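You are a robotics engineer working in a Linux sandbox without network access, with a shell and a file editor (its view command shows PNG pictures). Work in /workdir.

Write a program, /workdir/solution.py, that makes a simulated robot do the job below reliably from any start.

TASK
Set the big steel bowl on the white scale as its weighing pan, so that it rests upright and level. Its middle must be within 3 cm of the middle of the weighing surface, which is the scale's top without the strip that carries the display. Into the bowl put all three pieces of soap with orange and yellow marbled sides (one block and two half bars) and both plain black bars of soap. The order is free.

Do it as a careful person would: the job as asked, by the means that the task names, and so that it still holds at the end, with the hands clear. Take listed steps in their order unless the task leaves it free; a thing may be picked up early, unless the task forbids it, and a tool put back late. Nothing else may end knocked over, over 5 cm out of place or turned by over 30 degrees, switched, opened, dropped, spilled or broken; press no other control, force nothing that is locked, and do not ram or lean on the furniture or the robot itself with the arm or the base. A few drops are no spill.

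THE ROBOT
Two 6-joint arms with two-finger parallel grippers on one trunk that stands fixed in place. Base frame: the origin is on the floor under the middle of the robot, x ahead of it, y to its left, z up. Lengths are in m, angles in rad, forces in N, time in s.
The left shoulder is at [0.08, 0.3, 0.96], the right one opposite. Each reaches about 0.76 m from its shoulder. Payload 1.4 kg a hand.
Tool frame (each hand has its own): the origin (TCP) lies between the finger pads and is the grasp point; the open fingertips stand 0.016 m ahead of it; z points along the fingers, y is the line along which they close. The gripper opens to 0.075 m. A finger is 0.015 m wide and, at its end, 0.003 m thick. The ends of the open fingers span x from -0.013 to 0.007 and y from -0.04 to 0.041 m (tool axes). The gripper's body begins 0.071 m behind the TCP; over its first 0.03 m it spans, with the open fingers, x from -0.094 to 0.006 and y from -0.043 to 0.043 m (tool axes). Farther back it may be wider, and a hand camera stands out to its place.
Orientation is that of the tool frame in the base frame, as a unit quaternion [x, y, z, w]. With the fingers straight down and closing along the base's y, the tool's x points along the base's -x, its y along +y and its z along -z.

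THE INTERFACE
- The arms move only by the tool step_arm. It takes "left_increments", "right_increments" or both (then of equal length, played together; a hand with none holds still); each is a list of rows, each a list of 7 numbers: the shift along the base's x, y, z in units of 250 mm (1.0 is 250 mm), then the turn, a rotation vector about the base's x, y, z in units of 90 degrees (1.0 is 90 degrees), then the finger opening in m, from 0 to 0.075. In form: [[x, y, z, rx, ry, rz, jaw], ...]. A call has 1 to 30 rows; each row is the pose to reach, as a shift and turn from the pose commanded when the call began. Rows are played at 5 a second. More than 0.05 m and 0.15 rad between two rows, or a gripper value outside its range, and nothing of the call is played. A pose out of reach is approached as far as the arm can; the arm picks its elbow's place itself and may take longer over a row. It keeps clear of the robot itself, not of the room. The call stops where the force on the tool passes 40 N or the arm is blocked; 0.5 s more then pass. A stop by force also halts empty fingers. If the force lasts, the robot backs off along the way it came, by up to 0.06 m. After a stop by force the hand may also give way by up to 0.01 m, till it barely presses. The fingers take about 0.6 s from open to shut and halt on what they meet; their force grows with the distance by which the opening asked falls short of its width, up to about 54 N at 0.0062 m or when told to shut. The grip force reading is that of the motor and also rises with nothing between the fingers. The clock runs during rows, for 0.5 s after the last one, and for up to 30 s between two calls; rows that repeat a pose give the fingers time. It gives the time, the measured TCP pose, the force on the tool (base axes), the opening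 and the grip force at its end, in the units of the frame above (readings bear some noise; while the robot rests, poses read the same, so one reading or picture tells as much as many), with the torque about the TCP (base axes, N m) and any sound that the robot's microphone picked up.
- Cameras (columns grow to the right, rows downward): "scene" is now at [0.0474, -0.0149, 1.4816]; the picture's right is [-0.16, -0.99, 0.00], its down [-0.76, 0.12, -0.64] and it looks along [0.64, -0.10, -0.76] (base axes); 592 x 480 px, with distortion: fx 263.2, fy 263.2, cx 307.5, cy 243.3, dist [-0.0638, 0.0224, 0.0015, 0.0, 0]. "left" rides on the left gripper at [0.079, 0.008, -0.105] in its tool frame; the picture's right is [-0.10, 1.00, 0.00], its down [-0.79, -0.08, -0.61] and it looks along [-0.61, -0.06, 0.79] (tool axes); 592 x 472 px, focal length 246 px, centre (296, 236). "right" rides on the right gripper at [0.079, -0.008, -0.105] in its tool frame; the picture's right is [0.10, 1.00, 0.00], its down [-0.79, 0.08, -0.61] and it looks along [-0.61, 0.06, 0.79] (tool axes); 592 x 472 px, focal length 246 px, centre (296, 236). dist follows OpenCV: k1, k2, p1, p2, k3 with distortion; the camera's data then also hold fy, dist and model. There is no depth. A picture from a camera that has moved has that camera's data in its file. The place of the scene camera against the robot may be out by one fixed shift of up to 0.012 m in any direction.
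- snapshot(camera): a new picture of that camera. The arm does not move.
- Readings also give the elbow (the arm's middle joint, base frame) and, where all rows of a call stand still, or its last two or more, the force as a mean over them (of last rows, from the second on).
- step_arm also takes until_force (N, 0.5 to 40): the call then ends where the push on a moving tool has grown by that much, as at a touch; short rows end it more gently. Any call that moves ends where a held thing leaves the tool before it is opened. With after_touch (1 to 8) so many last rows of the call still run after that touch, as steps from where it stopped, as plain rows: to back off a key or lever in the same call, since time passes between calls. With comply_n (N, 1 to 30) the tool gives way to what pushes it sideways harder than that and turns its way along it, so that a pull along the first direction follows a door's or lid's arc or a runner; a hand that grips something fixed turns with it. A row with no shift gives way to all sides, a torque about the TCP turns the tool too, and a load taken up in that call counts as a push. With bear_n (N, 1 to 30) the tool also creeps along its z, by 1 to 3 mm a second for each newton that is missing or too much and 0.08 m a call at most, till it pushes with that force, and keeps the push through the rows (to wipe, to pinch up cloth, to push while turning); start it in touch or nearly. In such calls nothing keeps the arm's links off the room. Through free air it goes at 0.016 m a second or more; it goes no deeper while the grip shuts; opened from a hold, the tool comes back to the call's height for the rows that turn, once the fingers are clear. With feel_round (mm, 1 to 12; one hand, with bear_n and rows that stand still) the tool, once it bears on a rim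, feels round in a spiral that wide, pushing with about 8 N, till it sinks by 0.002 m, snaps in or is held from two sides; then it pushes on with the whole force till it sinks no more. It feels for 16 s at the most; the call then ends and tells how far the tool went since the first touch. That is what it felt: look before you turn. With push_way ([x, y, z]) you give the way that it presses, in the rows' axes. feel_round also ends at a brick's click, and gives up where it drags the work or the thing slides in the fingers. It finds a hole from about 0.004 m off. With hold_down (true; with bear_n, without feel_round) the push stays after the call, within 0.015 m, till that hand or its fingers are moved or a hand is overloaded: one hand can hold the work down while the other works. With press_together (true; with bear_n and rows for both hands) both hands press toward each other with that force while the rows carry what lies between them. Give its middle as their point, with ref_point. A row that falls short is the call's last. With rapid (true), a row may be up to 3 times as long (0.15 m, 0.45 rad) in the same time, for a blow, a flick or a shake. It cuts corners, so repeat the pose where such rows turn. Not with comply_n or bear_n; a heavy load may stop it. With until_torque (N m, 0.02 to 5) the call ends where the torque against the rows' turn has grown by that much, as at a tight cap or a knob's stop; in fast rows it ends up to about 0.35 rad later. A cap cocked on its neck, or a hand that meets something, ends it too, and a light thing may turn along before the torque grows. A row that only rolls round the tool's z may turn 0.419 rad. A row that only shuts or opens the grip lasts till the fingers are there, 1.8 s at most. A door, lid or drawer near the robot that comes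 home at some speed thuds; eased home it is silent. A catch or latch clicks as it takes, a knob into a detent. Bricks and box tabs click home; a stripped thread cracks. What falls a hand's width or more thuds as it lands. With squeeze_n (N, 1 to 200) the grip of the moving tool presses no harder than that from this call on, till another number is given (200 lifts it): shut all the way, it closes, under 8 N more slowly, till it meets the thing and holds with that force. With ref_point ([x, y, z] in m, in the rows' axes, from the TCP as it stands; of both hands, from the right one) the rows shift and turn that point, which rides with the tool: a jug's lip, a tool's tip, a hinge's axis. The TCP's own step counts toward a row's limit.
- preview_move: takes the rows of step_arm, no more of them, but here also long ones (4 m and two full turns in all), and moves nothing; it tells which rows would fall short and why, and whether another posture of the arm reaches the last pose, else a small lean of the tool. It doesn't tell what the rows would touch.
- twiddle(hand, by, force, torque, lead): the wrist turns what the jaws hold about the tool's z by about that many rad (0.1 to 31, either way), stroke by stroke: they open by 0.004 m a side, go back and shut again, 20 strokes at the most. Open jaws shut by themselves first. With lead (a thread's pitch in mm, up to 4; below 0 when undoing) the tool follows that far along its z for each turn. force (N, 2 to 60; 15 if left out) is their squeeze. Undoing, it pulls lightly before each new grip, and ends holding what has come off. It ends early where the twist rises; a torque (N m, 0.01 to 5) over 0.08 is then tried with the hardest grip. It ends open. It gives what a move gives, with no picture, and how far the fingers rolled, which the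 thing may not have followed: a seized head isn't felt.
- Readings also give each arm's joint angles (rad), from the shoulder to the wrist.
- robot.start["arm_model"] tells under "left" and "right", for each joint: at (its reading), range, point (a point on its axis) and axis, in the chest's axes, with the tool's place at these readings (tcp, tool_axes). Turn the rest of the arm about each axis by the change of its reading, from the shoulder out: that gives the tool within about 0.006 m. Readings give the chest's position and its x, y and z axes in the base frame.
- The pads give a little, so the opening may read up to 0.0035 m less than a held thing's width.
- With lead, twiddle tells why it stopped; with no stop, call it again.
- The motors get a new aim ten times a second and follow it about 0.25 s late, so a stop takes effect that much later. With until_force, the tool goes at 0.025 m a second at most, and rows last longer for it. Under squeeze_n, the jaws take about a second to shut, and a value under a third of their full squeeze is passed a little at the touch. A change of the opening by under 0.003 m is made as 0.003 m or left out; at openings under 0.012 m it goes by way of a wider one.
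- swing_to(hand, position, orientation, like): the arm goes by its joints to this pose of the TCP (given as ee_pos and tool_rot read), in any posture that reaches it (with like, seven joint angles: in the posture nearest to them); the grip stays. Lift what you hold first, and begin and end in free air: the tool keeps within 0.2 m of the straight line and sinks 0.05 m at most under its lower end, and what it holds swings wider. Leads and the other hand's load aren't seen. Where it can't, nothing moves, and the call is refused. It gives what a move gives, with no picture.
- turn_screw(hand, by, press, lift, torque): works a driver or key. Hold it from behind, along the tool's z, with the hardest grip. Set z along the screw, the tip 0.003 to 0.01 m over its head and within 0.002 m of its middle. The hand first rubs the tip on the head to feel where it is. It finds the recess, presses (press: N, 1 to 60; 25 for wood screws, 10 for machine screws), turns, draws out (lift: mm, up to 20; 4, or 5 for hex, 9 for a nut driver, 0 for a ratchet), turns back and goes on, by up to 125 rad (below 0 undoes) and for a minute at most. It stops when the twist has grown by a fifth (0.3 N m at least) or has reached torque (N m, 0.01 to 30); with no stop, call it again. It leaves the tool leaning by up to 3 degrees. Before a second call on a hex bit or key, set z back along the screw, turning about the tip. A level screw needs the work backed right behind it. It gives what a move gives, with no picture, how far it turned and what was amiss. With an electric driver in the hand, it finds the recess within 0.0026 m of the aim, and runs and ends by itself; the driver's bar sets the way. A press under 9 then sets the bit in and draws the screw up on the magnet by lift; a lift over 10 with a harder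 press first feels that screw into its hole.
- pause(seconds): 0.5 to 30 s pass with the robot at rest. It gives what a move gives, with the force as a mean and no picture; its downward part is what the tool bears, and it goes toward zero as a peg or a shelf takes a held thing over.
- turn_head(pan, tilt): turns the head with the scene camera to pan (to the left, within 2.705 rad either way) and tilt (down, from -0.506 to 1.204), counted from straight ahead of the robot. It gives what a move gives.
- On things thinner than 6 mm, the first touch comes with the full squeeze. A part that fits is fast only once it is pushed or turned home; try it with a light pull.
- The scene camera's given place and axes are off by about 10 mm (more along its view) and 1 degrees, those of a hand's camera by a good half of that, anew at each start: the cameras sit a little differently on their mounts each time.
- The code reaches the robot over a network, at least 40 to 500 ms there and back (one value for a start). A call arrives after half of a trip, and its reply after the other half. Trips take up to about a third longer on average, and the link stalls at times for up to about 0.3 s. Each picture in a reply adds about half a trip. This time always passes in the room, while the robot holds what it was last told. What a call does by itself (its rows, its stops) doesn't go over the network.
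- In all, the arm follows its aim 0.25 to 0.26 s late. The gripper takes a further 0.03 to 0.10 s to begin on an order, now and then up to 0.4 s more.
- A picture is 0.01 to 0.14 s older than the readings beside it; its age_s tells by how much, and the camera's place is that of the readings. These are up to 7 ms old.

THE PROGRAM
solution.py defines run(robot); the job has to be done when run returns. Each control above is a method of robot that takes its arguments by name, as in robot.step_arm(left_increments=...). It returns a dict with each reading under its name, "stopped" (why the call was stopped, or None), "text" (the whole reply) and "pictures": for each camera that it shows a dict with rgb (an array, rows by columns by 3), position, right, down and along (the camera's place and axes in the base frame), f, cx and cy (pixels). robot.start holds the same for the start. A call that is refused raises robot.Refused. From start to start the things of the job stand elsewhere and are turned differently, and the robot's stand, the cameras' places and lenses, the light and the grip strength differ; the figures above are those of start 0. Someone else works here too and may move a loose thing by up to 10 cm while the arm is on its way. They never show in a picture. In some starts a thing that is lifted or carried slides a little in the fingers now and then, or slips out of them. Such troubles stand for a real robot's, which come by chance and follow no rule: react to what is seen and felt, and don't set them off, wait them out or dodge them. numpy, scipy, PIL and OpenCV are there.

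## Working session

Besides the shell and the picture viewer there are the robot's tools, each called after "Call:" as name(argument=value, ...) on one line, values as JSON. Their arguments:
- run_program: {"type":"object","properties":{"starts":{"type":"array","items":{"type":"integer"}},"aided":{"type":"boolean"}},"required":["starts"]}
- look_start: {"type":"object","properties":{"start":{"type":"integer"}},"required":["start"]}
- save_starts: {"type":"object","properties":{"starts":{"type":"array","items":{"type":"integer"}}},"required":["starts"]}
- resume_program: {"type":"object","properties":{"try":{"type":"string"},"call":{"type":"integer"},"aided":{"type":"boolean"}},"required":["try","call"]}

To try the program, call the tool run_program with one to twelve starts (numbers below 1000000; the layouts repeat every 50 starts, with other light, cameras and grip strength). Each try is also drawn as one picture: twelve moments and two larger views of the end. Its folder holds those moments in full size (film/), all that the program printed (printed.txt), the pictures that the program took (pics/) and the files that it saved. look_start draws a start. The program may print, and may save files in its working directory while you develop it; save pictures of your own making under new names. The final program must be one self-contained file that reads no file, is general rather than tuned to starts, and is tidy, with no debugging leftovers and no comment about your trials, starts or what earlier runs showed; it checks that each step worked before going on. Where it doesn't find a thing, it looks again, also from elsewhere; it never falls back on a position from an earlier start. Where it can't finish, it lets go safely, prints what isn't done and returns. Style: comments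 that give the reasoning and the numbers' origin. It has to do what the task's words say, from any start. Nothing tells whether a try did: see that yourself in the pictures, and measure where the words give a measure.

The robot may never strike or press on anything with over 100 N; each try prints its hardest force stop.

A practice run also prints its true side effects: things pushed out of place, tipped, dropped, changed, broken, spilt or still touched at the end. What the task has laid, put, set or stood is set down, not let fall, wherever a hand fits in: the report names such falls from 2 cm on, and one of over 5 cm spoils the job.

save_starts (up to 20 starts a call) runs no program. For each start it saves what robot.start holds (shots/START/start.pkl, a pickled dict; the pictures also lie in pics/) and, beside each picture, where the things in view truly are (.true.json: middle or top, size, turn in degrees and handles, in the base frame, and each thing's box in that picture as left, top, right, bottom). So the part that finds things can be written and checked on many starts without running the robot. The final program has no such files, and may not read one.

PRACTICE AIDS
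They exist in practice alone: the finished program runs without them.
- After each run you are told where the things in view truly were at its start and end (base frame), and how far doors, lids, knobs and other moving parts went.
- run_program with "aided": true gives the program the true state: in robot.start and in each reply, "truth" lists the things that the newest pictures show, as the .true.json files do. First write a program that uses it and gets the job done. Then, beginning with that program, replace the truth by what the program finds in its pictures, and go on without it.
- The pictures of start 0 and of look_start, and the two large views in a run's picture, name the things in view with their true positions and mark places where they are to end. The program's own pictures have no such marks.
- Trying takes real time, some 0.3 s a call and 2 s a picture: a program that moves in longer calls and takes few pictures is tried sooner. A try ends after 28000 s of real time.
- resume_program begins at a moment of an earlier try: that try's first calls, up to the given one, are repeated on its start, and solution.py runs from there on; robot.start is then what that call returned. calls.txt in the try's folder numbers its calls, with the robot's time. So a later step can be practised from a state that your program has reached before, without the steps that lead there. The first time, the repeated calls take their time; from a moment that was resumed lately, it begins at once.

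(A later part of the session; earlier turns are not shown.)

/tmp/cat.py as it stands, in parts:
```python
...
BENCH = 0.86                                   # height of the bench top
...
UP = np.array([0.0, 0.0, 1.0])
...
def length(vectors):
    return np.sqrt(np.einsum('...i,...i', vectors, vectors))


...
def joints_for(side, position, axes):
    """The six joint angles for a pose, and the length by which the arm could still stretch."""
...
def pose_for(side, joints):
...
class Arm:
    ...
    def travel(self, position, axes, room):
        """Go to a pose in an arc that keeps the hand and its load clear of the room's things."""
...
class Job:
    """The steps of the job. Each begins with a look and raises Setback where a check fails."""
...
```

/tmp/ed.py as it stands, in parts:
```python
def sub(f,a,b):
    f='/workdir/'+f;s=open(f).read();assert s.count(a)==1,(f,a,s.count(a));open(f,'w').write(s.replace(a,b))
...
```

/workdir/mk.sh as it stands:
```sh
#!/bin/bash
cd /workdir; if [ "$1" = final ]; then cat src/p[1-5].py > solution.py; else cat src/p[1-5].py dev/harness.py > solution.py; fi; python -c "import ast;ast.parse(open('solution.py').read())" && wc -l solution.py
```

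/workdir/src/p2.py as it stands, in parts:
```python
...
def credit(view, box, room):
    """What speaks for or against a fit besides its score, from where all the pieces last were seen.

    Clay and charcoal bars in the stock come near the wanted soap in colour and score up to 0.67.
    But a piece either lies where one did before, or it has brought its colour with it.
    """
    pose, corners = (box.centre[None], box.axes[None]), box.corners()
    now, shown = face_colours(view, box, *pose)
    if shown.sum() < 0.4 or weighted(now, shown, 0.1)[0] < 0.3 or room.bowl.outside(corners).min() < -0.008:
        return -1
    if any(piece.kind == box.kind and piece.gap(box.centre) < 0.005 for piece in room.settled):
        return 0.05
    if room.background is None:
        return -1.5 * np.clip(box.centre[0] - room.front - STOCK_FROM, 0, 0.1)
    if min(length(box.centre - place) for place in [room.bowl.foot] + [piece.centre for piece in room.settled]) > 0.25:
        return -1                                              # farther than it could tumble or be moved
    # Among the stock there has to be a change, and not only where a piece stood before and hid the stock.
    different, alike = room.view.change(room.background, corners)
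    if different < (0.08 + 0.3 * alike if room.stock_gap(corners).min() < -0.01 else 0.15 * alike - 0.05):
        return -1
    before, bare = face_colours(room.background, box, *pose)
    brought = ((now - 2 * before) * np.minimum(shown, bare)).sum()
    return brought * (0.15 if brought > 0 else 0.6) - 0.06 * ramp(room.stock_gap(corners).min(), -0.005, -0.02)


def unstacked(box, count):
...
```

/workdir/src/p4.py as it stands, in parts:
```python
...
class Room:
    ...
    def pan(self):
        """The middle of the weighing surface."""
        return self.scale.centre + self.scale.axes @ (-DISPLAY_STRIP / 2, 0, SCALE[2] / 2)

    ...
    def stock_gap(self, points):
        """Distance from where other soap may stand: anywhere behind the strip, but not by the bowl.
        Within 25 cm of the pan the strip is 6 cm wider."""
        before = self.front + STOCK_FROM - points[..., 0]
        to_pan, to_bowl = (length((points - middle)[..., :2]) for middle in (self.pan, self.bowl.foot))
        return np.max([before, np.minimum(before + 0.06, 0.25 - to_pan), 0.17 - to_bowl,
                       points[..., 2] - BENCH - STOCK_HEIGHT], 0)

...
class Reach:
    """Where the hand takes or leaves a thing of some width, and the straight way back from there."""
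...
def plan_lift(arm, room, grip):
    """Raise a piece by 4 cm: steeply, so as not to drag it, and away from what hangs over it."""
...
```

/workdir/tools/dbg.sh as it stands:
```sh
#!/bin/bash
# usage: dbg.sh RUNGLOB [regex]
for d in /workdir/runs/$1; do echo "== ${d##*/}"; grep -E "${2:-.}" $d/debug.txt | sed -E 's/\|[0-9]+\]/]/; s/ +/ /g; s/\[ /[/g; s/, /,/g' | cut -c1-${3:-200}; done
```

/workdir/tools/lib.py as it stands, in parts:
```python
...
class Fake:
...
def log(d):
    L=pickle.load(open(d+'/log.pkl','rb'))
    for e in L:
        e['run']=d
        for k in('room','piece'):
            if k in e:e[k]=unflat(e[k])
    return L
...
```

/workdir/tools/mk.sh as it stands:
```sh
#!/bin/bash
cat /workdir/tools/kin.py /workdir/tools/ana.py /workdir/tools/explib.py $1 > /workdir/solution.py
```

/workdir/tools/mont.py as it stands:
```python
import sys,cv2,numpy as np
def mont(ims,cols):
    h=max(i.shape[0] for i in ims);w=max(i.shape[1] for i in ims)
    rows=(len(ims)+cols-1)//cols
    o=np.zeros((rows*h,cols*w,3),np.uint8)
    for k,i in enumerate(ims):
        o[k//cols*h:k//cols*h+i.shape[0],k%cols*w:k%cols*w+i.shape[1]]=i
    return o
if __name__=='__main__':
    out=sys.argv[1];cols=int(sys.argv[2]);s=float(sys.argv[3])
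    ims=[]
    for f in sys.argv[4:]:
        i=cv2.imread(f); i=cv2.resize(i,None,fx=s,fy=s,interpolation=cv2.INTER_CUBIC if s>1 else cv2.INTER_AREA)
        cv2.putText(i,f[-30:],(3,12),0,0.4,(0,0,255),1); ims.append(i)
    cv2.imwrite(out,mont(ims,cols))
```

```bash
cd /workdir; cat > /tmp/falls.py <<'E'
import re,glob,ast,numpy as np
rows=[]
for d in sorted(glob.glob('runs/0[23]*')):
    n=int(d[5:8])
    if n<26 or n in (33,34,35,36,37): continue
    try: L=open(d+'/debug.txt').read().split('\n')
    except: continue
    kind=None; pan=None; k=0
    for l in L:
        m=re.search(r'SURVEY pan \[\s*(\d+)',l)
        m2=re.search(r"kit \[(\d+),(-?\d+)",l)
        if m2 and pan is None: pan=(int(m2[1]),int(m2[2]))
        m=re.search(r'GRIP (marbled block|marbled half bar|black bar)',l)
        m=re.search(r'took (\d+)',l)
        if m: w=int(m[1])
        m=re.search(r'feel (\d+) .*above plan (-?\d+) range (-?\d+)',l)
        if m: feel=tuple(map(int,m.groups()))
        m=re.search(r"peek release \('(mar|tar)', (\[.*?\]), (\S+), (\S+)\) believed \[(.*?)\]",l)
        if m: rel=(ast.literal_eval(m[2]),m[4],[int(x) for x in m[5].split()])
        m=re.search(r"peek released \('(mar|tar)', (\[.*?\]), (\S+), (\S+)\)",l)
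        if m and pan:
            e=ast.literal_eval(m[2]); k+=1
            if abs(rel[0][2]-rel[2][2])<12: rows.append((rel[0][2]-e[2],d[5:],k,w,pan,feel,rel[0],rel[1],e,m[4]))
rows.sort(reverse=True)
print(len(rows), np.percentile([r[0] for r in rows],[50,75,90,95,99]))
for r in rows[:28]: print(*r)
E
python /tmp/falls.py
```

```text
298 [15.   23.   30.   35.   45.03]
54 029_start60 3 21 (612, -130) (10, 25, 19) [-37, 12, 89] 60 [-27, -32, 35] 19
51 038_start120 4 60 (612, -130) (8, -43, 53) [17, -7, 70] 4 [-21, 6, 19] 90
46 029_start66 5 60 (512, -80) (0, -13, 11) [-12, 260, 61] 7 [24, 271, 15] 29
45 030_start70 1 35 (612, -130) (9, -6, 10) [32, 36, 71] 38 [11, -2, 26] 90
42 038_start115 3 21 (612, -30) (10, 18, 16) [25, 38, 76] 45 [31, 41, 34] 48
42 030_start52 3 21 (612, -80) (12, -10, 16) [13, 28, 73] 8 [14, 28, 31] 11
41 039_start124 2 22 (612, -80) (0, -16, 18) [15, 28, 63] 6 [10, 21, 22] 1
41 038_start120 1 35 (612, -130) (6, -9, 8) [30, 33, 67] 37 [12, -4, 26] 90
41 038_start113 3 22 (562, -80) (10, 3, 13) [19, 31, 67] 17 [-3, 8, 26] 90
39 030_start64 2 22 (512, -30) (10, 14, 19) [6, 40, 66] 11 [13, 39, 27] 54
37 031_start114 5 58 (512, -30) (10, -13, 23) [41, 24, 80] 4 [-4, 56, 43] 29
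36 032_start89 4 60 (612, -80) (10, 6, 29) [-5, 21, 100] 8 [-43, -2, 64] 22
36 032_start89 3 21 (612, -80) (13, 18, 23) [-48, -13, 101] 73 [-45, -7, 65] 21
35 039_start132 2 22 (562, -80) (12, -12, 24) [24, 22, 63] 11 [22, 22, 28] 10
35 032_start84 2 22 (612, -130) (0, -15, 15) [33, 37, 68] 18 [25, 28, 33] 13
35 031_start79 2 22 (562, -130) (0, -15, 16) [16, 29, 64] 7 [15, 27, 29] 15
35 029_start69 2 22 (562, -30) (10, 5, 17) [-22, -35, 63] 17 [-20, -25, 28] 9
34 032_start87 2 22 (612, -80) (0, -16, 16) [17, 26, 58] 3 [13, 19, 24] 10
34 031_start80 3 22 (562, -130) (12, -11, 16) [29, 31, 71] 7 [25, 32, 37] 12
34 031_start76 3 22 (612, -30) (10, -2, 13) [-24, -32, 69] 15 [-22, -36, 35] 18
33 039_start129 2 22 (562, -130) (0, -14, 16) [7, 35, 62] 8 [11, 30, 29] 7
33 039_start128 2 22 (562, -30) (11, 7, 20) [18, 32, 64] 18 [25, 25, 31] 17
33 039_start122 2 22 (562, -80) (0, -15, 16) [-21, 24, 55] 59 [-9, 20, 22] 1
33 032_start89 5 58 (612, -80) (11, -4, 40) [-27, -42, 110] 17 [-38, -38, 77] 47
33 030_start38 2 23 (562, -30) (9, -6, 19) [20, 36, 59] 168 [15, 37, 26] 128
33 029_start64 5 58 (512, -30) (9, 10, 25) [-26, -24, 92] 2 [-35, -38, 59] 67
31 039_start130 2 21 (562, -130) (0, -15, 17) [-36, -22, 61] 22 [-21, -24, 30] 8
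31 031_start125 3 21 (512, -80) (12, -6, 10) [25, 35, 62] 3 [19, 26, 31] 10
```

```bash
cd /workdir; cat tools/landings.py; timeout 500 python tools/landings.py 2>&1 | tail -70 | cut -c1-150
```

```text
import glob,re,ast,numpy as np
rows=[]
for d in sorted(glob.glob('/workdir/runs/*')):
    try:L=open(d+'/debug.txt').read().split('\n')
    except: continue
    pan=None;prev=None
    for i,l in enumerate(L):
        m=re.search(r"kit \[(\d+),(-?\d+),",l)
        if m and pan is None: pan=np.array([int(m[1]),int(m[2]),0])
        m=re.search(r'peek took \(.(\w+)., (\[.*?\])',l)
        if m: took=m[1],np.array(eval(m[2]))
        m=re.search(r'GRIP (marbled block|marbled half bar|black bar)',l)
        if m: kind=m[1]
        if 'SETBACK' in l and 'slipped' in l and pan is not None and took[0]!='ste':
            dr=[x for x in L[max(0,i-3):i] if 'DROP at' in x]
            at=np.array(list(map(int,re.findall(r'-?\d+',dr[0].split('DROP at')[1])))) if dr else np.array(eval(l[l.index('[['):]))[0]-pan
            t=[x for x in L[i:i+12] if ' truth ' in x][:1]
            if not t: continue
            ps=[(n,np.array(eval(p))) for n,p in re.findall(r'(marh|marb|tarr)(\[[-\d,]+\])',t[0])]
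            want={'marbled block':'marb','marbled half bar':'marh','black bar':'tarr'}[kind]
            c=[p-pan for n,p in ps if n==want and not(np.hypot(*(p-pan)[:2])<100 and p[2]>880)]
            home=[np.array(h) for h in((-67,289,879),(-26,141,873))]
            c2=[p for p in c if min(np.linalg.norm(p-h) for h in home)>6] or c
            floor=[n for n,p in ps if p[2]<500]
            p=min(c2,key=lambda p:np.hypot(*(p-at)[:2])) if c2 else None
            rows.append((at[2],d[14:],'forced' if dr else 'NATURAL',kind[-8:],at.tolist(),None if p is None else p.tolist(),None if p is None else (p-at)[:2].tolist(),floor))
for r in sorted(rows,key=lambda r:(r[3],r[0])):print(*r[1:])
023_start27 NATURAL ed block [-63, 403, 998] [-36, 427, 879] [27, 24] []
039_start130 NATURAL ed block [-75, 427, 1001] [-65, 461, 904] [10, 34] []
024_start37 forced ed block [-58, 355, 1005] [-66, 438, 880] [-8, 83] []
036_start109 forced ed block [-56, 279, 1029] [-21, 249, 882] [35, -30] []
035_start103 forced ed block [-55, 282, 1031] [-12, 215, 904] [43, -67] []
039_start122 NATURAL ed block [-74, 366, 1035] [-44, 394, 879] [30, 28] []
024_start26 forced ed block [-42, 267, 1048] [-40, 305, 882] [2, 38] ['marh']
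035_start101 forced ed block [-33, 215, 1048] [-38, 269, 882] [-5, 54] ['marh']
019_start11 forced ed block [-29, 188, 1079] [-428, 307, 16] [-399, 119] ['marb']
019_start34 forced ed block [-53, 322, 1100] [-66, 382, 897] [-13, 60] []
036_start107 forced half bar [-68, 295, 899] [-71, 299, 871] [-3, 4] []
024_start26 forced half bar [-78, 297, 907] [-78, 299, 871] [0, 2] ['marh']
022_start32 forced half bar [-61, 277, 928] [-47, 271, 882] [14, -6] []
036_start108 forced half bar [-62, 281, 929] [-58, 276, 879] [4, -5] []
017_start17 NATURAL half bar [-89, 251, 932] [-71, 282, 879] [18, 31] []
036_start109 forced half bar [-57, 331, 936] [-62, 329, 879] [-5, -2] []
024_start37 forced half bar [-60, 302, 949] [-35, 278, 895] [25, -24] []
023_start26 NATURAL half bar [-84, 289, 952] [-60, 307, 915] [24, 18] []
030_start67 NATURAL half bar [-84, 281, 958] [-57, 296, 915] [27, 15] []
019_start8 forced half bar [-62, 274, 959] [-33, 255, 871] [29, -19] []
029_start66 NATURAL half bar [-76, 250, 970] [-70, 260, 879] [6, 10] []
022_start32 forced half bar [-71, 287, 972] [-65, 286, 916] [6, -1] []
024_start34 forced half bar [-54, 257, 978] [-69, 251, 879] [-15, -6] []
018_start34 NATURAL half bar [-114, 215, 987] [-102, 230, 879] [12, 15] []
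036_start107 forced half bar [-55, 250, 987] [-48, 235, 879] [7, -15] []
024_start38 forced half bar [-45, 235, 993] [-47, 235, 873] [-2, 0] []
036_start109 NATURAL half bar [-85, 262, 993] [-250, 278, 11] [-165, 16] ['marh']
036_start110 forced half bar [-53, 247, 994] [-79, 236, 871] [-26, -11] []
039_start130 NATURAL half bar [-74, 227, 1007] [-67, 206, 905] [7, -21] []
023_start34 NATURAL half bar [-85, 208, 1011] [-260, 123, 19] [-175, -85] ['marh']
030_start38 NATURAL half bar [-78, 232, 1016] [-72, 204, 878] [6, -28] []
031_start114 NATURAL half bar [-74, 219, 1025] [-59, 229, 905] [15, 10] []
035_start106 forced half bar [-33, 228, 1028] [-38, 230, 879] [-5, 2] []
021_start26 NATURAL half bar [-70, 192, 1056] [-68, 195, 906] [2, 3] []
035_start105 forced half bar [-11, 158, 1062] [-17, 174, 926] [-6, 16] []
019_start11 forced half bar [-59, 258, 1064] [-67, 234, 872] [-8, -24] []
019_start34 forced lack bar [-29, 148, 900] [-32, 145, 873] [-3, -3] []
031_start77 NATURAL lack bar [-27, 207, 907] [-22, 178, 874] [5, -29] []
024_start26 NATURAL lack bar [-70, 201, 914] [-62, 170, 874] [8, -31] ['marh']
021_start25 NATURAL lack bar [-46, 187, 924] [-33, 143, 873] [13, -44] []
018_start34 NATURAL lack bar [-41, 179, 933] [-48, 218, 889] [-7, 39] []
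036_start108 forced lack bar [-24, 191, 933] [-31, 200, 874] [-7, 9] []
035_start106 forced lack bar [-26, 183, 937] [-30, 214, 890] [-4, 31] []
036_start107 forced lack bar [-24, 187, 938] [-26, 188, 874] [-2, 1] []
024_start38 forced lack bar [-16, 188, 948] [-3, 210, 892] [13, 22] []
032_start100 NATURAL lack bar [-32, 224, 949] [-25, 176, 900] [7, -48] []
024_start34 NATURAL lack bar [-67, 197, 950] [-92, 186, 874] [-25, -11] []
030_start67 NATURAL lack bar [-35, 216, 950] [-16, 162, 900] [19, -54] []
024_start37 forced lack bar [-52, 221, 951] [-40, 229, 875] [12, 8] []
018_start34 NATURAL lack bar [-45, 201, 953] [-36, 207, 892] [9, 6] []
030_start72 NATURAL lack bar [-29, 205, 955] [-29, 215, 890] [0, 10] []
036_start110 forced lack bar [-20, 204, 956] [-21, 223, 889] [-1, 19] []
017_start1 NATURAL lack bar [-42, 179, 958] [-27, 161, 900] [15, -18] []
020_start14 NATURAL lack bar [-41, 194, 960] [-29, 167, 900] [12, -27] []
035_start103 forced lack bar [-23, 202, 962] [-22, 205, 874] [1, 3] []
035_start105 forced lack bar [-29, 206, 965] [-49, 232, 887] [-20, 26] []
035_start104 forced lack bar [-25, 199, 967] [-32, 214, 890] [-7, 15] []
024_start34 NATURAL lack bar [-39, 130, 972] [-23, 128, 900] [16, -2] []
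036_start108 NATURAL lack bar [-61, 235, 975] [-52, 225, 906] [9, -10] []
024_start37 forced lack bar [-23, 91, 995] [-25, 142, 873] [-2, 51] []
031_start75 NATURAL lack bar [-38, 229, 1003] [-26, 205, 875] [12, -24] []
019_start10 forced lack bar [-23, 219, 1008] [-30, 216, 890] [-7, -3] ['marb']
036_start109 forced lack bar [-20, 216, 1019] [-25, 217, 874] [-5, 1] ['marh']
032_start100 NATURAL lack bar [-36, 242, 1041] [-10, 216, 891] [26, -26] []
035_start106 forced lack bar [-15, 122, 1050] None None []
036_start108 forced lack bar [-21, 176, 1056] [-55, 210, 906] [-34, 34] []
035_start103 forced lack bar [-16, 165, 1059] [-101, 273, 873] [-85, 108] []
019_start11 forced lack bar [-29, 85, 1062] [-25, 141, 873] [4, 56] []
022_start33 NATURAL lack bar [-58, 267, 1094] [-28, 220, 905] [30, -47] []
019_start8 forced lack bar [-36, 172, 1127] [-28, 151, 874] [8, -21] []
```

```bash
cd /workdir; cat tools/changes.py; tools/dbg.sh "035_start101" "STUDY" 170;  tools/dbg.sh "036_start109" "STUDY" 170
```

```text
src_=open('/workdir/tools/strays.py').read().split("if __name__")[0];exec(src_)
cv2.setNumThreads(1)
for d in [d for g in sys.argv[1:] for d in sorted(glob.glob('/workdir/runs/'+g))]:
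    try:
        if 'slipped' not in open(d+'/debug.txt').read():continue
        C=cases(d)
    except Exception as x:continue
    seen=set()
    for ref,e,th,stray,miss in C:
        if length(np.subtract(e['pic']['along'],ref['pic']['along']))>.02:e=dict(e,**first_view(d,e))
        v0=view_of(ref).without(ref['room'].pieces);v=view_of(e);r=e['room']
        for f in r.pieces:
            if any(p.kind==f.kind and p.gap(f.centre)<.005 for p in ref['room'].pieces):continue
            err=min([length(f.centre-x[1]) for x in th if x[0][:3]==f.kind[:3]],default=9)
            a,b=v.change(v0,f.corners());sg=r.stock_gap(f.corners()).min()
            rej=a<(0.08+0.3*b if sg<-.01 else .15*b-.05) or not r.has_room_for(f)
            key=(f.kind,tuple(np.round(f.centre*100)))
            if key in seen:continue
            seen.add(key)
            if rej or err>.03 or a<.3:print(d[-11:],e['call'],f.kind[-8:],np.round((f.centre-r.pan*[1,1,0])*1000).astype(int),'err %d diff %.2f alike %.2f stock %d'%(min(999,err*1000),a,b,sg*1000),'REJ' if rej else '',flush=True)
== 035_start101
== 036_start109
[92] STUDY 0.69 [-66 291 916] abs [485 226 916] size [89 22 37] yaw 70 tilt 0.0 shift [1 -1 2] true [('marbled soap h',[494,210,916],-93.0,0)]
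[140] STUDY 0.51 [-40 257 878] abs [510 191 878] size [88 42 35] yaw 161 tilt 0.0 shift [-13 1 0] true [('marbled soap h',[495,209,879],-91.0,0)]
[165] STUDY 0.50 [-17 246 881] abs [534 180 881] size [88 35 42] yaw 165 tilt 0.0 shift [2 -2 -2] true [('marbled soap b',[544,165,882],75.0,90)]
[221] STUDY 0.75 [-76 348 878] abs [475 283 878] size [89 22 37] yaw 73 tilt 0.0 shift [1 -2 -1] true [('marbled soap h',[484,266,879],-88.0,0)]
[246] STUDY 0.88 [-59 332 878] abs [492 266 878] size [89 22 37] yaw 66 tilt 0.0 shift [0 0 1] true [('marbled soap h',[500,249,879],-94.0,0)]
[277] STUDY 0.73 [-20 146 900] abs [531 81 900] size [88 58 27] yaw 90 tilt 0.0 shift [4 0 -2] true [('tar soap bar',[541,65,900],-92.0,0)]
[367] STUDY 0.94 [-21 219 874] abs [530 154 874] size [88 58 27] yaw 109 tilt 0.0 shift [0 -2 1] true [('tar soap bar',[537,137,874],-72.0,1)]
[431] STUDY 0.75 [-2 457 880] abs [549 391 880] size [89 37 22] yaw 88 tilt 37.9 shift [2 -6 0] true [('tar soap bar',[538,-23,950],-67.0,45)]
[458] STUDY 0.70 [-3 456 881] abs [548 391 881] size [89 37 22] yaw 87 tilt 36.4 shift [9 -2 -4] true [('tar soap bar',[538,-23,950],-67.0,45)]
[560] STUDY 0.71 [-4 456 882] abs [547 390 882] size [89 37 22] yaw 87 tilt 36.8 shift [13 -3 -5] true [('tar soap bar',[535,-77,950],-66.0,45)]
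[585] STUDY 0.72 [-3 456 881] abs [548 391 881] size [89 37 22] yaw 87 tilt 36.6 shift [14 -2 -5] true [('tar soap bar',[535,-77,950],-66.0,45)]
[611] STUDY 0.61 [-1 459 878] abs [550 394 878] size [89 22 37] yaw 88 tilt 0.0 shift [14 -8 -2] true [('tar soap bar',[535,-77,950],-66.0,45)]
[660] STUDY 0.68 [-3 457 881] abs [548 392 881] size [89 37 22] yaw 87 tilt 35.5 shift [10 -2 -2] true [('tar soap bar',[535,-77,950],-66.0,45)]
[709] STUDY 0.61 [-1 459 878] abs [549 393 878] size [89 22 37] yaw 87 tilt 0.0 shift [18 -7 -2] true [('tar soap bar',[535,-77,950],-66.0,45)]
```

```bash
cd /workdir; sed -i 's/ or not r.has_room_for(f)//; s/stock %d.%(min(999,err\*1000),a,b,sg\*1000)/stock %d mid %d'"'"'%(min(999,err*1000),a,b,sg*1000,1000*r.stock_gap(f.centre))/' tools/changes.py; timeout 400 python tools/changes.py '035_*' '036_*' '039_*' 2>&1 | cut -c1-130 | tail -40
```

```text
35_start101 61 ed block [-24 457 906] err 172 diff 0.23 alike 0.16 stock -42 mid 5 
35_start101 61 half bar [-22 274 871] err 19 diff 0.28 alike 0.12 stock -15 mid 4 
35_start101 136 half bar [ -4 454 879] err 172 diff 0.49 alike 0.12 stock -36 mid -14 
35_start101 454 ed block [ 22 437 903] err 185 diff 0.94 alike 0.05 stock -60 mid -40 
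35_start105 271 half bar [ 27 165 878] err 59 diff 0.35 alike 0.01 stock -26 mid 18 
36_start109 362 half bar [-112   18  871] err 999 diff 0.16 alike 0.84 stock 114 mid 136 
36_start110 182 half bar [-115  232  878] err 36 diff 0.47 alike 0.43 stock 81 mid 98 
```

```bash
cd /workdir; cat tools/strays.py; python - <<'E'
exec(open('/tmp/ed.py').read())
sub('src/p2.py', '''    brought = ((now - 2 * before) * np.minimum(shown, bare)).sum()
''', '''    brought = ((now - 2 * before) * np.minimum(shown, bare)).sum()
    if room.stock_gap(box.centre) < -0.005 and brought < 0.12:  # a piece hardly gets in there, so it must be plain
        return -1
''')
E
```

```text
# usage: strays.py RUNGLOB...  : replays the head's search on every survey in which a piece had strayed
exec(open('/workdir/tools/lib.py').read())
from multiprocessing import Pool
import os;NOMINAL=os.environ.get('NOMINAL')
def kind(o): return 'black bar' if 'tar' in o['name'] else 'marbled half bar' if 'half' in o['name'] else 'marbled block'
def cases(d):
    out=[];ref=None;last=None;off=np.zeros(3)
    for e in log(d):
        if e['what']!='survey' or 'label' in e or not e['truth']:continue
        r=e['room'];t=e['truth'];pan=T(t,'pan')
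        if pan:off=(r.pan-pan[0]['top'])*[1,1,0]
        th=[(kind(o),np.array(o['centre'])+off,o) for o in T(t,'marbled')+T(t,'tar soap')]
        th=[x for x in th if r.bowl.outside(x[1])>0 and x[1][2]>.8]
        if ref is None:home=th
        stray=[x for x in th if min(length(x[1]-h[1]) for h in home if h[0]==x[0])>.012] if all(any(h[0]==x[0] for h in home) for x in th) else []
        miss=WANTED-Counter(p.kind for p in r.pile)
        if not stray and len(th)==sum(miss.values()):
            if NOMINAL and th and (ref is None or len(r.pile) in(0,2,4)):out.append((ref,e,th,stray,miss))
            ref=e
        elif NOMINAL:pass
        elif ref is not None:
            key=[(x[0],tuple(np.round(x[1]*200))) for x in stray]
            if key!=last:out.append((ref,e,th,stray,miss))
            last=key
    return out
def first_view(d,e):
    fs=sorted(glob.glob(d+'/pics/*_scene.json'))
    S=[s for s in log(d) if s['what']=='survey'][0]
    i=[k for k,f in enumerate(fs) if np.array_equal(cv2.imread(f[:-4]+'png')[...,::-1],e['pic']['rgb'])][0]
    for f in fs[:i+1][::-1]:
        j=json.load(open(f))
        if length(np.subtract(j['along'],S['pic']['along']))<.02:
            return dict(pic=dict(S['pic'],rgb=cv2.imread(f[:-4]+'png')[...,::-1]),axes=S['axes'])
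    return {}
def one(d):
    job=Job(Fake(0));res=[]
    for ref,e,th,stray,miss in cases(d):
        v0=None
        if ref:job.room=ref['room'];v0=job.judged(view_of(ref));v0.hide(ref['room'].bowl.skin(),2);v0=v0.without(ref['room'].pieces)
        r=job.room=e['room'];r.background,r.settled,r.decoys=v0,ref['room'].pieces if ref else [],[]
        if ref and length(np.subtract(e['pic']['along'],ref['pic']['along']))>.02:e=dict(e,**first_view(d,e))
        v=r.view=job.judged(view_of(e));v.hide(r.bowl.skin(),2);t=time.time();F=find_pieces(v,r,miss);t=time.time()-t
        err=[min([length(f.centre-x[1]) for f in F if f.kind==x[0]],default=9) for x in th]
        false=[f for f in F if min([length(f.centre-x[1]) for x in th if f.kind==x[0]],default=9)>.04]
        bad=max(err,default=0)>.015 or false
        txt='%s %d %.0fs '%(d[-11:],e['call'],t)+' '.join('%s%s t%d e%d'%(x[0][-8:-4],np.round((x[1]-r.pan*[1,1,0])*1000).astype(int).tolist(),x[2]['tilt'],min(999,q*1000)) for x,q in zip(th,err) if q>.015 or any(x is s for s in stray))+''.join(' FALSE %s%s'%(f.kind[-8:-4],np.round((f.centre-r.pan*[1,1,0])*1000).astype(int).tolist()) for f in false)
        im=None
        if bad:
            im=bgr(v,4)
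            for f in F:drawbox(im,v,f,(255,0,0),4)
            for x in stray:cv2.circle(im,tuple((v.pixels(x[1])*4+2).astype(int).tolist()),4,(0,255,0),-1)
            im=crop(im,v,(stray[0][1] if stray else r.pan+[-.05,.3,0]),4,46).copy();cv2.putText(im,'%s %d'%(d[-11:],e['call']),(3,16),0,.5,(0,255,255),2)
        res.append((txt,im));ERR=[(x[0],q,max([box_score(v,f,f.centre[None],f.axes[None],0)[0] for f in F if f.kind==x[0]],default=0)) for x,q in zip(th,err)];res[-1]+=(ERR,)
    return res
if __name__=='__main__':
    cv2.setNumThreads(1)
    with Pool(2) as p:R=sum(p.map(one,[d for g in sys.argv[1:] for d in sorted(glob.glob('/workdir/runs/'+g))],1),[])
    for k in WANTED:print(k,'err/score',np.percentile([(1000*min(x[1],1),x[2]) for r in R for x in r[2] if x[0]==k] or [(0,0)],[0,10,50,90,100],axis=0).T.round(2).tolist())
    R=[r[:2] for r in R if not NOMINAL or r[1] is not None]
    for t,im in R:print('BAD' if im is not None else 'ok ',t.replace(', ',','))
    ims=[im for _,im in R if im is not None]
    if ims:cv2.imwrite('/workdir/view/a.png',mont(ims[:12],4))
```

```bash
cd /workdir; time timeout 560 python tools/strays.py '036_*' '039_start122' '039_start130' '038_start121' '035_start101' 2>&1 | cut -c1-170 | tail -50
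```

```text
marbled block err/score [[1.59, 2.04, 7.78, 186.61, 190.5], [0.41, 0.47, 0.65, 0.72, 0.82]]
marbled half bar err/score [[0.91, 1.73, 2.81, 9.92, 36.66], [0.56, 0.66, 0.73, 0.83, 0.9]]
black bar err/score [[1.23, 2.62, 4.2, 10.77, 23.87], [0.59, 0.64, 0.69, 1.0, 1.09]]
ok  36_start107 112 32s half[-48,235,879] t0 e2
ok  36_start107 187 30s half[-71,299,871] t90 e2
ok  36_start107 303 21s lack[-26,188,874] t1 e4
ok  36_start108 157 28s half[-58,276,879] t0 e0
BAD 36_start108 233 25s lack[-55,210,906] t83 e23
ok  36_start108 256 26s lack[-52,225,906] t93 e5
ok  36_start108 322 23s lack[-31,200,874] t2 e3
ok  36_start109 87 35s ed b[-21,249,882] t90 e10
ok  36_start109 135 37s ed b[-18,245,882] t90 e10
ok  36_start109 160 59s half[-78,346,879] t0 e3 ed b[-18,245,882] t90 e1
ok  36_start109 216 29s half[-78,346,879] t0 e3
ok  36_start109 241 30s half[-62,329,879] t0 e3
ok  36_start109 272 30s 
ok  36_start109 362 48s lack[-25,217,874] t1 e7
ok  36_start109 419 22s 
BAD 36_start110 182 32s half[-79,236,871] t90 e36
BAD 36_start110 273 29s lack[-21,223,889] t18 e23
BAD 36_start110 337 29s lack[-16,222,889] t18 e23
ok  39_start122 83 38s ed b[-44,394,879] t90 e4
ok  39_start130 154 34s half[-67,206,905] t86 e12
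ok  39_start130 202 30s half[-65,205,905] t86 e9
ok  38_start121 67 40s ed b[-62,381,904] t0 e4
BAD 35_start101 61 52s half[-80,296,879] t0 e2 ed b[-38,269,882] t90 e190 FALSE ed b[-24,457,906] FALSE half[-23,274,871]
BAD 35_start101 136 30s ed b[-26,270,882] t90 e2 FALSE half[-4,454,879]
BAD 35_start101 183 30s ed b[1,271,882] t90 e2 FALSE half[-4,454,879]
BAD 35_start101 378 25s ed b[-4,275,882] t90 e184 FALSE half[-19,271,879] FALSE ed b[-24,457,906]
BAD 35_start101 454 24s ed b[-21,258,882] t90 e186 FALSE ed b[22,438,903] FALSE half[-36,248,882]
real	8m19.543s
user	16m21.485s
sys	0m1.126s
```

View /workdir/view/a.png

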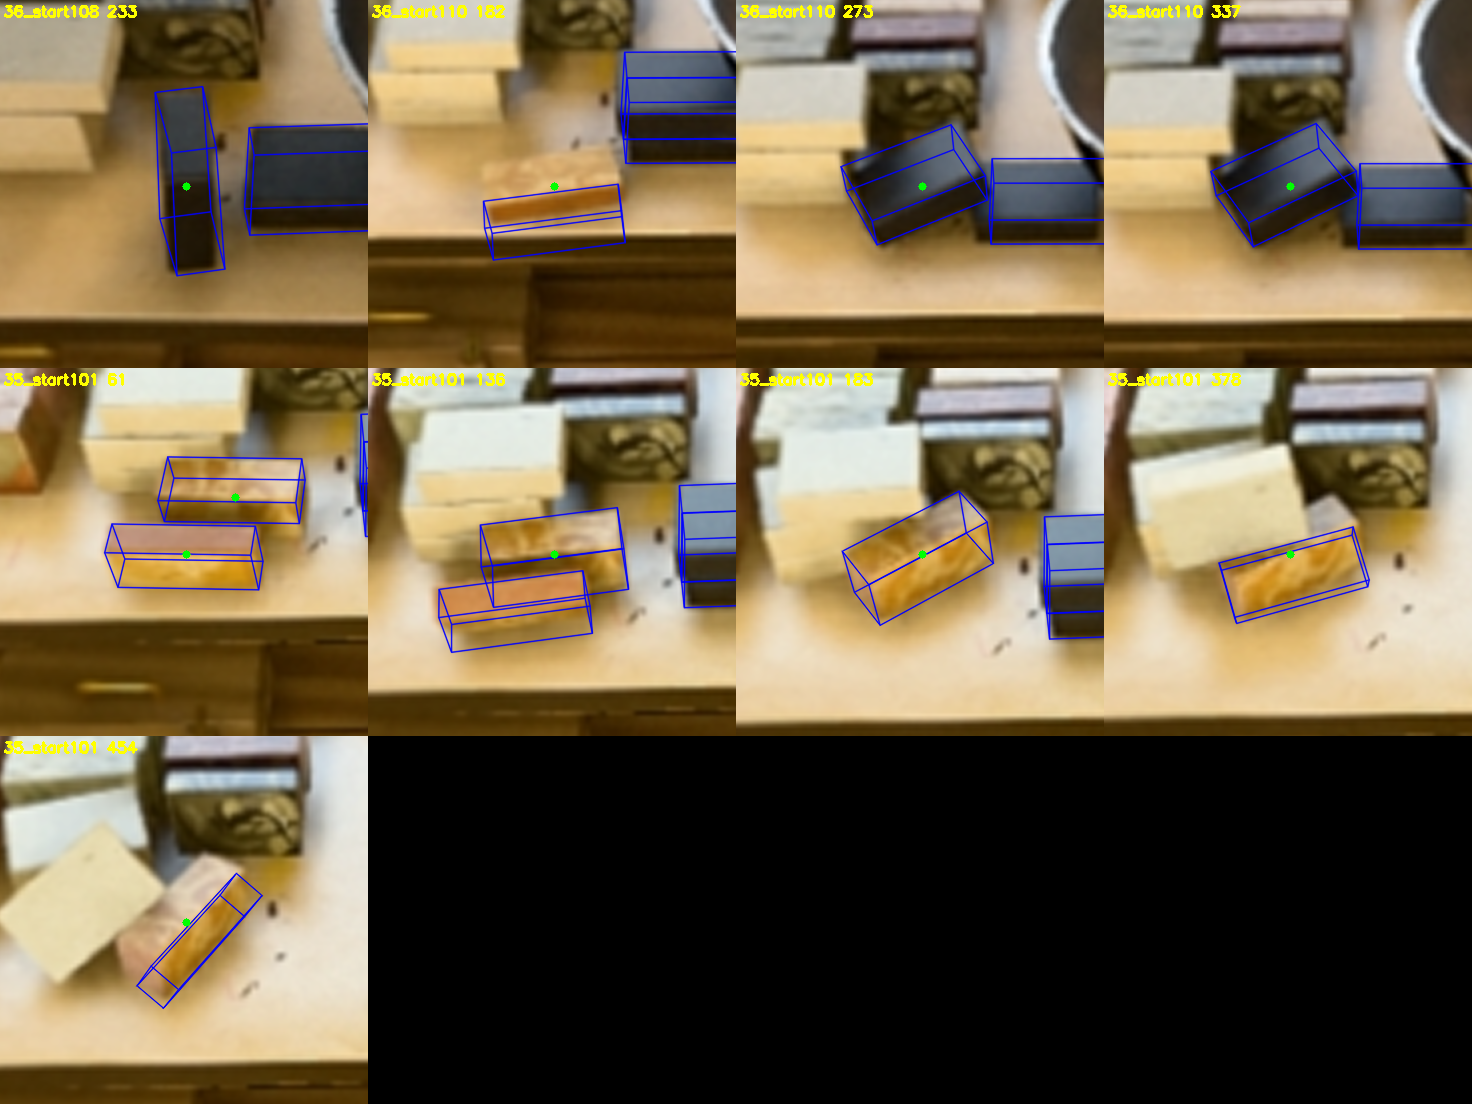

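```bash
cd /workdir; cp -r src /tmp/src_v10; sed -i 's/\btrials\b/samples/g; s/\bstarts\b/seeds/g' src/p*.py; grep -n "seeds" src/*.py; ./mk.sh final; awk 'length>120{print FILENAME": "FNR": "length}' solution.py; python -m pyflakes solution.py 2>&1 | head; python - <<'E'
import ast,re,collections
s=open('/workdir/solution.py').read();t=ast.parse(s)
names=collections.Counter(re.findall(r'[A-Za-z_]\w*',s))
for n in ast.walk(t):
    if isinstance(n,(ast.FunctionDef,ast.ClassDef)) and names[n.name]<2: print('unused def',n.name)
    if isinstance(n,ast.Name) and isinstance(n.ctx,ast.Store) and names[n.id]<2: print('unused',n.id)
    if isinstance(n,ast.Attribute) and isinstance(n.ctx,ast.Store) and names[n.attr]<2: print('unused attr',n.attr)
    if isinstance(n,ast.FunctionDef):
        loads={x.id for x in ast.walk(n) if isinstance(x,ast.Name) and isinstance(x.ctx,ast.Load)}
        for a in n.args.args:
            if a.arg not in loads and a.arg!='self': print('unused arg',n.name,a.arg)
        for x in ast.walk(n):
            if isinstance(x,ast.Name) and isinstance(x.ctx,ast.Store) and x.id not in loads and x.id!='_': print('unused local',n.name,x.id)
E
grep -n -i -E "truth|trial|debug|open\(|pickle|run [0-9]|start [0-9]" solution.py
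```

```text
src/p2.py:86:        seeds = [minimise(cost(tolerance), np.zeros(3), 1.5 * doubt, 7, 300)[0] for tolerance in (0.03, 0.015, 0.008)]
src/p2.py:87:        return min((minimise(cost(0.004), start, [0.012] * 3, 8, 150) for start in seeds), key=lambda fit: fit[1])[0]
src/p4.py:254:    seeds = [[0, 0.8, roll, 0.3, -0.035, across, 0.08] for roll, across in
src/p4.py:257:    best, _ = min((minimise(cost, start, spread, 7, 100) for start in seeds), key=lambda fit: fit[1])
1728 solution.py
python3.13: No module named pyflakes
```

```bash
cd /workdir; sed -i 's/minimise(cost(0.004), start, \[0.012\] \* 3, 8, 150) for start in seeds/minimise(cost(0.004), seed, [0.012] * 3, 8, 150) for seed in seeds/; s/minimise(cost, start, spread, 7, 100) for start in seeds/minimise(cost, seed, spread, 7, 100) for seed in seeds/' src/p2.py src/p4.py; cat tools/carry.py; tools/dbg.sh 039_start130 "GRIP|lift|SETBACK|took" 170 | head -20; tools/dbg.sh 036_start109 "GRIP|lift|SETBACK|took" 170 | sed -n 18,32p
```

```text
# usage: carry.py RUNGLOB : replans the carry of each black bar and prints the gaps to the bowl along it
exec(open('/workdir/tools/lib.py').read())
M={}
for d in sorted(glob.glob('/workdir/runs/'+sys.argv[1])):
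    L=log(d);moves,plays=pickle.load(open(d+'/moves.pkl','rb'))
    for i,e in enumerate(L):
        if e['what']!='peek' or e['label']!='took' or len(e['load'])>200 or L[i-1].get('piece') is None:continue
        pc=L[i-1]['piece']
        if pc.kind!='black bar' and len(sys.argv)<3:continue
        nxt=[x for x in L[i+1:i+2] if x['what']=='sight_bowl']
        if not nxt:continue
        room=L[i-1]['room'];room.pieces=[p for p in room.pieces if length(p.centre-pc.centre)>.001]
        job=Job(Fake(0));arm=job.left;arm.errors[:]=0
        pl=[p for p in plays if e['call']<p[5]<nxt[0]['call'] and p[0]==1]
        rd=L[i-1]['reading'];ps=L[i-1]['pose']
        arm.load=e['load'];arm.width=arm.held_width=e['width'];arm.opening=0
        k=int(np.argmax([length(pose_for(1,a[2])[0]-pose_for(1,b[2])[0]) for a,b in zip(pl,pl[1:])]))
        arm.errors[6:9]=ps[0]-rd[0];dR=ps[1]@rd[1].T
        p0,R0=pose_for(1,pl[k][2]);p1,R1=pose_for(1,pl[k+1][1])
        gp,gR=e['pose'];arm.joints=joints_for(1,gp-arm.errors[6:9],gR)[0]
        lp,_=plan_lift(arm,room,Reach(gp,gR,UP,0));arm.joints=joints_for(1,lp-arm.errors[6:9],gR)[0];got=[];t0=time.time()
        arm.play=lambda poses,*a,**k:got.extend(poses)
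        arm.travel(p1+arm.errors[6:9]-.006*UP,dR@R1,room)
        out=[];t0=time.time()-t0
        for p,R in got:
            p=p+arm.errors[6:9]-.006*UP;pts,rad=arm.body(p,R,arm.width)
            out.append((min((room.bowl.gap(pts)-rad)),room.bowl.gap(placed(arm.load,p,R)).min(),min(room.stock_gap(pts)-rad),room.stock_gap(placed(arm.load,p,R)).min(),(p+R@arm.load.mean(0))[0]-room.front))
        out=np.array(out)*1000
        hit=max(f[1] for f in nxt[0]['fits'])<.22
        print(d[-11:],e['call'],'HIT' if hit else '   ','%.0fs'%t0,str(np.round((lp-gp)*1000).astype(int).tolist()[:2]).replace(' ',''),'bowl h%.0f l%.0f/%.0f stock h%.0f l%.0f edge %.0f'%(out[:,0].min(),out[0,1],out[2:,1].min(),*out[:,2:].min(0)))
== 039_start130
[19] took 14
[20] peek took ('ste',[591,-355,923],-91.0,1)
[62] GRIP marbled block rel [-1 2 30] p[479 347 934] head 123 tilt 14 bank 0 w 35 63 at [-70 471 904] 122 0.0 back [-0.081 0.126 0.989] cost 0.044
[65] GRIP marbled block rel [-1 2 30] p[479 348 934] head 117 tilt 20 bank -0 w 35 63 at [-70 471 904] 116 0.0 back [-0.069 0.133 0.989] cost 0.053
[76] took 35
[77] peek took ('mar',[490,333,905],180.0,0)
[77] lift [12 0 40] from edge 58
[79] SETBACK the load slipped out of the fingers ['transfer','lay','travel','_dropplay','play'] [[487,297,1001],[252,-501,1106]]
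[83] GRIP marbled block rel [-4 6 30] p[482 348 934] head 126 tilt 14 bank -0 w 35 63 at [-64 468 904] 122 0.0 back [-0.09 0.12 0.989] cost 0.048
[88] GRIP marbled block rel [-4 6 30] p[482 348 934] head 124 tilt 15 bank -0 w 35 63 at [-64 468 904] 122 0.0 back [-0.106 0.154 0.982] cost 0.047
[100] took 35
[101] peek took ('mar',[497,330,905],-179.0,0)
[101] lift [4 0 40] from edge 56
[134] GRIP marbled half bar rel [-8 -24 5] p[475 142 920] head 64 tilt 41 bank -11 w 22 50 at [-67 292 916] 72 0.0 back [-0.324 -0.302 0.896] cost 0.079
[146] took 22
[147] peek took ('mar',[499,158,918],-96.0,12)
[147] lift [8 0 40] from edge 56
[149] SETBACK the load slipped out of the fingers ['transfer','lay','travel','_dropplay','play'] [[488,97,1007],[252,-501,1106]]
[154] GRIP marbled half bar rel [-8 -24 10] p[476 144 888] head 66 tilt 28 bank -14 w 22 50 at [-65 293 878] 71 0.0 back [-0.264 -0.042 0.964] cost 0.092
[160] GRIP marbled block rel [-29 7 12] p[504 188 893] head 1 tilt 50 bank 0 w 35 63 at [-17 246 881] 165 0.0 back [-0.405 -0.011 0.914] cost 0.073
[165] GRIP marbled block rel [-29 7 12] p[505 187 893] head 1 tilt 51 bank 0 w 35 63 at [-17 246 881] 165 0.0 back [-0.404 -0.009 0.915] cost 0.072
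[177] took 35
[178] peek took ('mar',[549,175,882],96.0,90)
[178] lift [-20 -12 40] from edge 75
[216] GRIP marbled half bar rel [-7 -24 4] p[468 258 883] head 73 tilt 40 bank -0 w 22 50 at [-76 348 878] 73 0.0 back [-0.123 -0.387 0.914] cost 0.062
[221] GRIP marbled half bar rel [-7 -24 5] p[468 258 883] head 73 tilt 40 bank -1 w 22 50 at [-76 348 878] 73 0.0 back [-0.128 -0.386 0.914] cost 0.063
[232] took 21
[233] peek took ('mar',[484,266,879],-88.0,0)
[233] lift [20 0 40] from edge 58
[237] SETBACK the load slipped out of the fingers ['transfer','lay','travel','_dropplay','play'] [[483,241,941],[251,-500,1105]]
[241] GRIP marbled half bar rel [-10 -23 4] p[482 243 883] head 67 tilt 47 bank -6 w 22 50 at [-59 332 878] 66 0.0 back [-0.252 -0.335 0.908] cost 0.067
[246] GRIP marbled half bar rel [-10 -23 5] p[482 243 883] head 67 tilt 47 bank -6 w 22 50 at [-59 332 878] 66 0.0 back [-0.255 -0.335 0.907] cost 0.067
[258] took 21
[259] peek took ('mar',[500,249,880],-93.0,6)
```

```bash
cd /workdir; cat > tools/carrypath.py <<'E'
# usage: carrypath.py RUNGLOB kind : replans carries and prints the path of the piece's middle (from edge, y rel. pan, height)
exec(open('/workdir/tools/lib.py').read())
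def carries(pattern,kind):
  for d in sorted(glob.glob('/workdir/runs/'+pattern)):
    L=log(d);moves,plays=pickle.load(open(d+'/moves.pkl','rb'))
    for i,e in enumerate(L):
        if e['what']!='peek' or e['label']!='took' or len(e['load'])>200 or L[i-1].get('piece') is None:continue
        pc=L[i-1]['piece']
        if kind not in pc.kind:continue
        nxt=[x for x in L[i+1:i+2] if x['what']=='sight_bowl']
        if not nxt:continue
        room=L[i-1]['room'];room.pieces=[p for p in room.pieces if length(p.centre-pc.centre)>.001]
        job=Job(Fake(0));arm=job.left;arm.errors[:]=0
        pl=[p for p in plays if e['call']<p[5]<nxt[0]['call'] and p[0]==1]
        rd=L[i-1]['reading'];ps=L[i-1]['pose']
        arm.load=e['load'];arm.width=arm.held_width=e['width'];arm.opening=0
        k=int(np.argmax([length(pose_for(1,a[2])[0]-pose_for(1,b[2])[0]) for a,b in zip(pl,pl[1:])]))
        arm.errors[6:9]=ps[0]-rd[0];dR=ps[1]@rd[1].T
        p1,R1=pose_for(1,pl[k+1][1])
        yield d,e,arm,room,(p1+arm.errors[6:9]-.006*UP,dR@R1)
def replan(e,arm,room,goal):
    gp,gR=e['pose'];arm.joints=joints_for(1,gp-arm.errors[6:9],gR)[0]
    lp,_=plan_lift(arm,room,Reach(gp,gR,UP,0));arm.joints=joints_for(1,lp-arm.errors[6:9],gR)[0];got=[]
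    arm.play=lambda poses,*a,**k:got.extend(poses)
    arm.travel(*goal,room)
    return [(lp,gR)]+[(p+arm.errors[6:9]-.006*UP,R) for p,R in got]
if __name__=='__main__':
    for d,e,arm,room,goal in carries(*sys.argv[1:3]):
        path=replan(e,arm,room,goal)
        mid=np.array([p+R@arm.load.mean(0) for p,R in path])-(room.front,room.pan[1],BENCH)
        print(d[-8:],e['call'],int(room.pan[0]*1000),' '.join('%d,%d,%d'%tuple(m*1000) for m in mid[[0,3,5,6,7,8,9,10,11,12,14,20]]))
E
python tools/carrypath.py '039_start12[346]' half;python tools/carrypath.py '039_start131' half; python tools/carrypath.py '039_start12[346]' block; python tools/carrypath.py '039_start12[346]' black
```

```text
start123 127 560 54,301,95 57,288,107 62,267,129 68,251,142 77,234,155 88,218,167 99,207,175 105,203,179 106,204,180 104,200,182 100,157,193 37,10,195
start123 173 560 55,292,58 52,288,82 51,277,119 57,265,141 68,248,162 83,226,179 98,208,190 107,198,194 108,198,194 103,202,191 98,185,192 88,73,192
start124 125 581 57,292,95 56,283,103 57,267,120 64,252,134 76,231,153 90,204,174 102,174,191 106,144,201 101,119,203 92,101,198 75,81,188 73,69,185
start124 171 581 59,293,58 55,292,79 47,288,105 46,281,117 50,269,125 60,252,131 73,236,137 84,223,144 91,215,154 94,205,166 95,158,190 47,6,185
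start126 122 596 56,292,95 57,279,108 57,259,127 59,248,138 64,239,147 71,230,155 82,218,164 93,202,174 102,179,186 105,150,196 94,90,207 51,9,198
start126 169 596 58,293,58 57,281,81 56,262,114 58,250,130 63,238,143 72,225,152 84,211,159 95,197,168 102,182,178 104,166,189 99,131,201 85,60,181
start131 125 494 56,290,95 57,277,111 62,256,137 67,244,151 75,230,162 85,216,171 96,204,177 103,194,182 104,184,187 102,173,193 100,144,203 108,78,193
start131 172 494 56,290,58 56,282,80 57,267,114 63,253,133 72,235,152 85,215,168 99,198,177 108,190,182 111,188,182 110,186,183 104,150,193 47,17,186
start123 81 560 57,456,84 60,414,113 57,351,155 57,316,177 63,281,195 74,249,207 89,218,214 102,190,217 107,164,219 103,141,220 83,101,222 41,42,212
start124 75 581 56,452,84 57,428,103 57,388,133 57,360,147 61,327,158 67,291,166 76,253,173 87,217,181 97,187,191 102,162,199 95,116,205 39,19,180
start126 70 596 57,408,84 58,396,107 58,372,140 57,354,153 58,329,160 60,300,161 66,268,162 76,235,169 89,206,184 99,181,203 102,144,226 79,81,206
start123 218 560 90,183,80 93,200,106 95,220,144 95,225,162 96,220,176 97,206,185 100,185,189 102,163,191 102,144,193 102,129,195 95,100,197 63,26,185
start123 262 560 88,181,53 92,197,91 93,215,146 93,216,171 94,206,189 98,184,197 101,154,198 103,125,196 102,105,196 101,95,198 99,88,202 94,54,184
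start124 216 581 90,184,80 91,196,98 90,213,126 89,220,142 88,223,157 87,222,170 89,217,180 93,210,188 97,201,194 102,189,197 102,146,196 64,32,176
start124 269 581 92,182,53 93,195,83 92,211,128 91,216,151 92,215,170 96,206,184 100,189,192 103,167,196 103,144,196 101,123,196 91,93,191 73,58,175
start126 225 596 95,186,80 96,198,108 95,210,150 95,208,169 97,195,184 99,171,192 102,142,196 102,116,197 101,98,197 100,89,199 92,78,197 64,28,174
start126 274 596 91,174,53 93,189,87 93,205,137 93,206,162 94,196,182 98,175,194 101,145,199 102,113,198 99,88,194 95,73,190 82,60,184 58,41,172
```

```bash
cd /workdir; ./mk.sh final; awk 'length>120{print FILENAME": "FNR": "length}' solution.py; tail -25 solution.py; cp solution.py /tmp/final_v1.py
```

```text
1728 solution.py
        """Leave the bowl in its place, if it was set aside, and the hands clear."""
        if self.aside:
            self.aside = 0
            self.survey()
            self.set_bowl()
        self.park()


def run(robot):
    job = Job(robot)
    for _ in range(30):                                        # seven rounds do it if nothing goes wrong
        try:
            if job.step():
                print('The bowl stands on the scale with all five pieces of soap in it.')
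                return
        except (Setback, robot.Refused) as setback:
            print('Looking again, because %s.' % setback)
            job.setbacks += 1
            if job.setbacks > 7:
                break
    try:
        job.give_up()
    except (Setback, robot.Refused) as setback:
        print('It could not even clear up, because %s.' % setback)
    print('Not done: %s.' % '; '.join(job.undone()))
```

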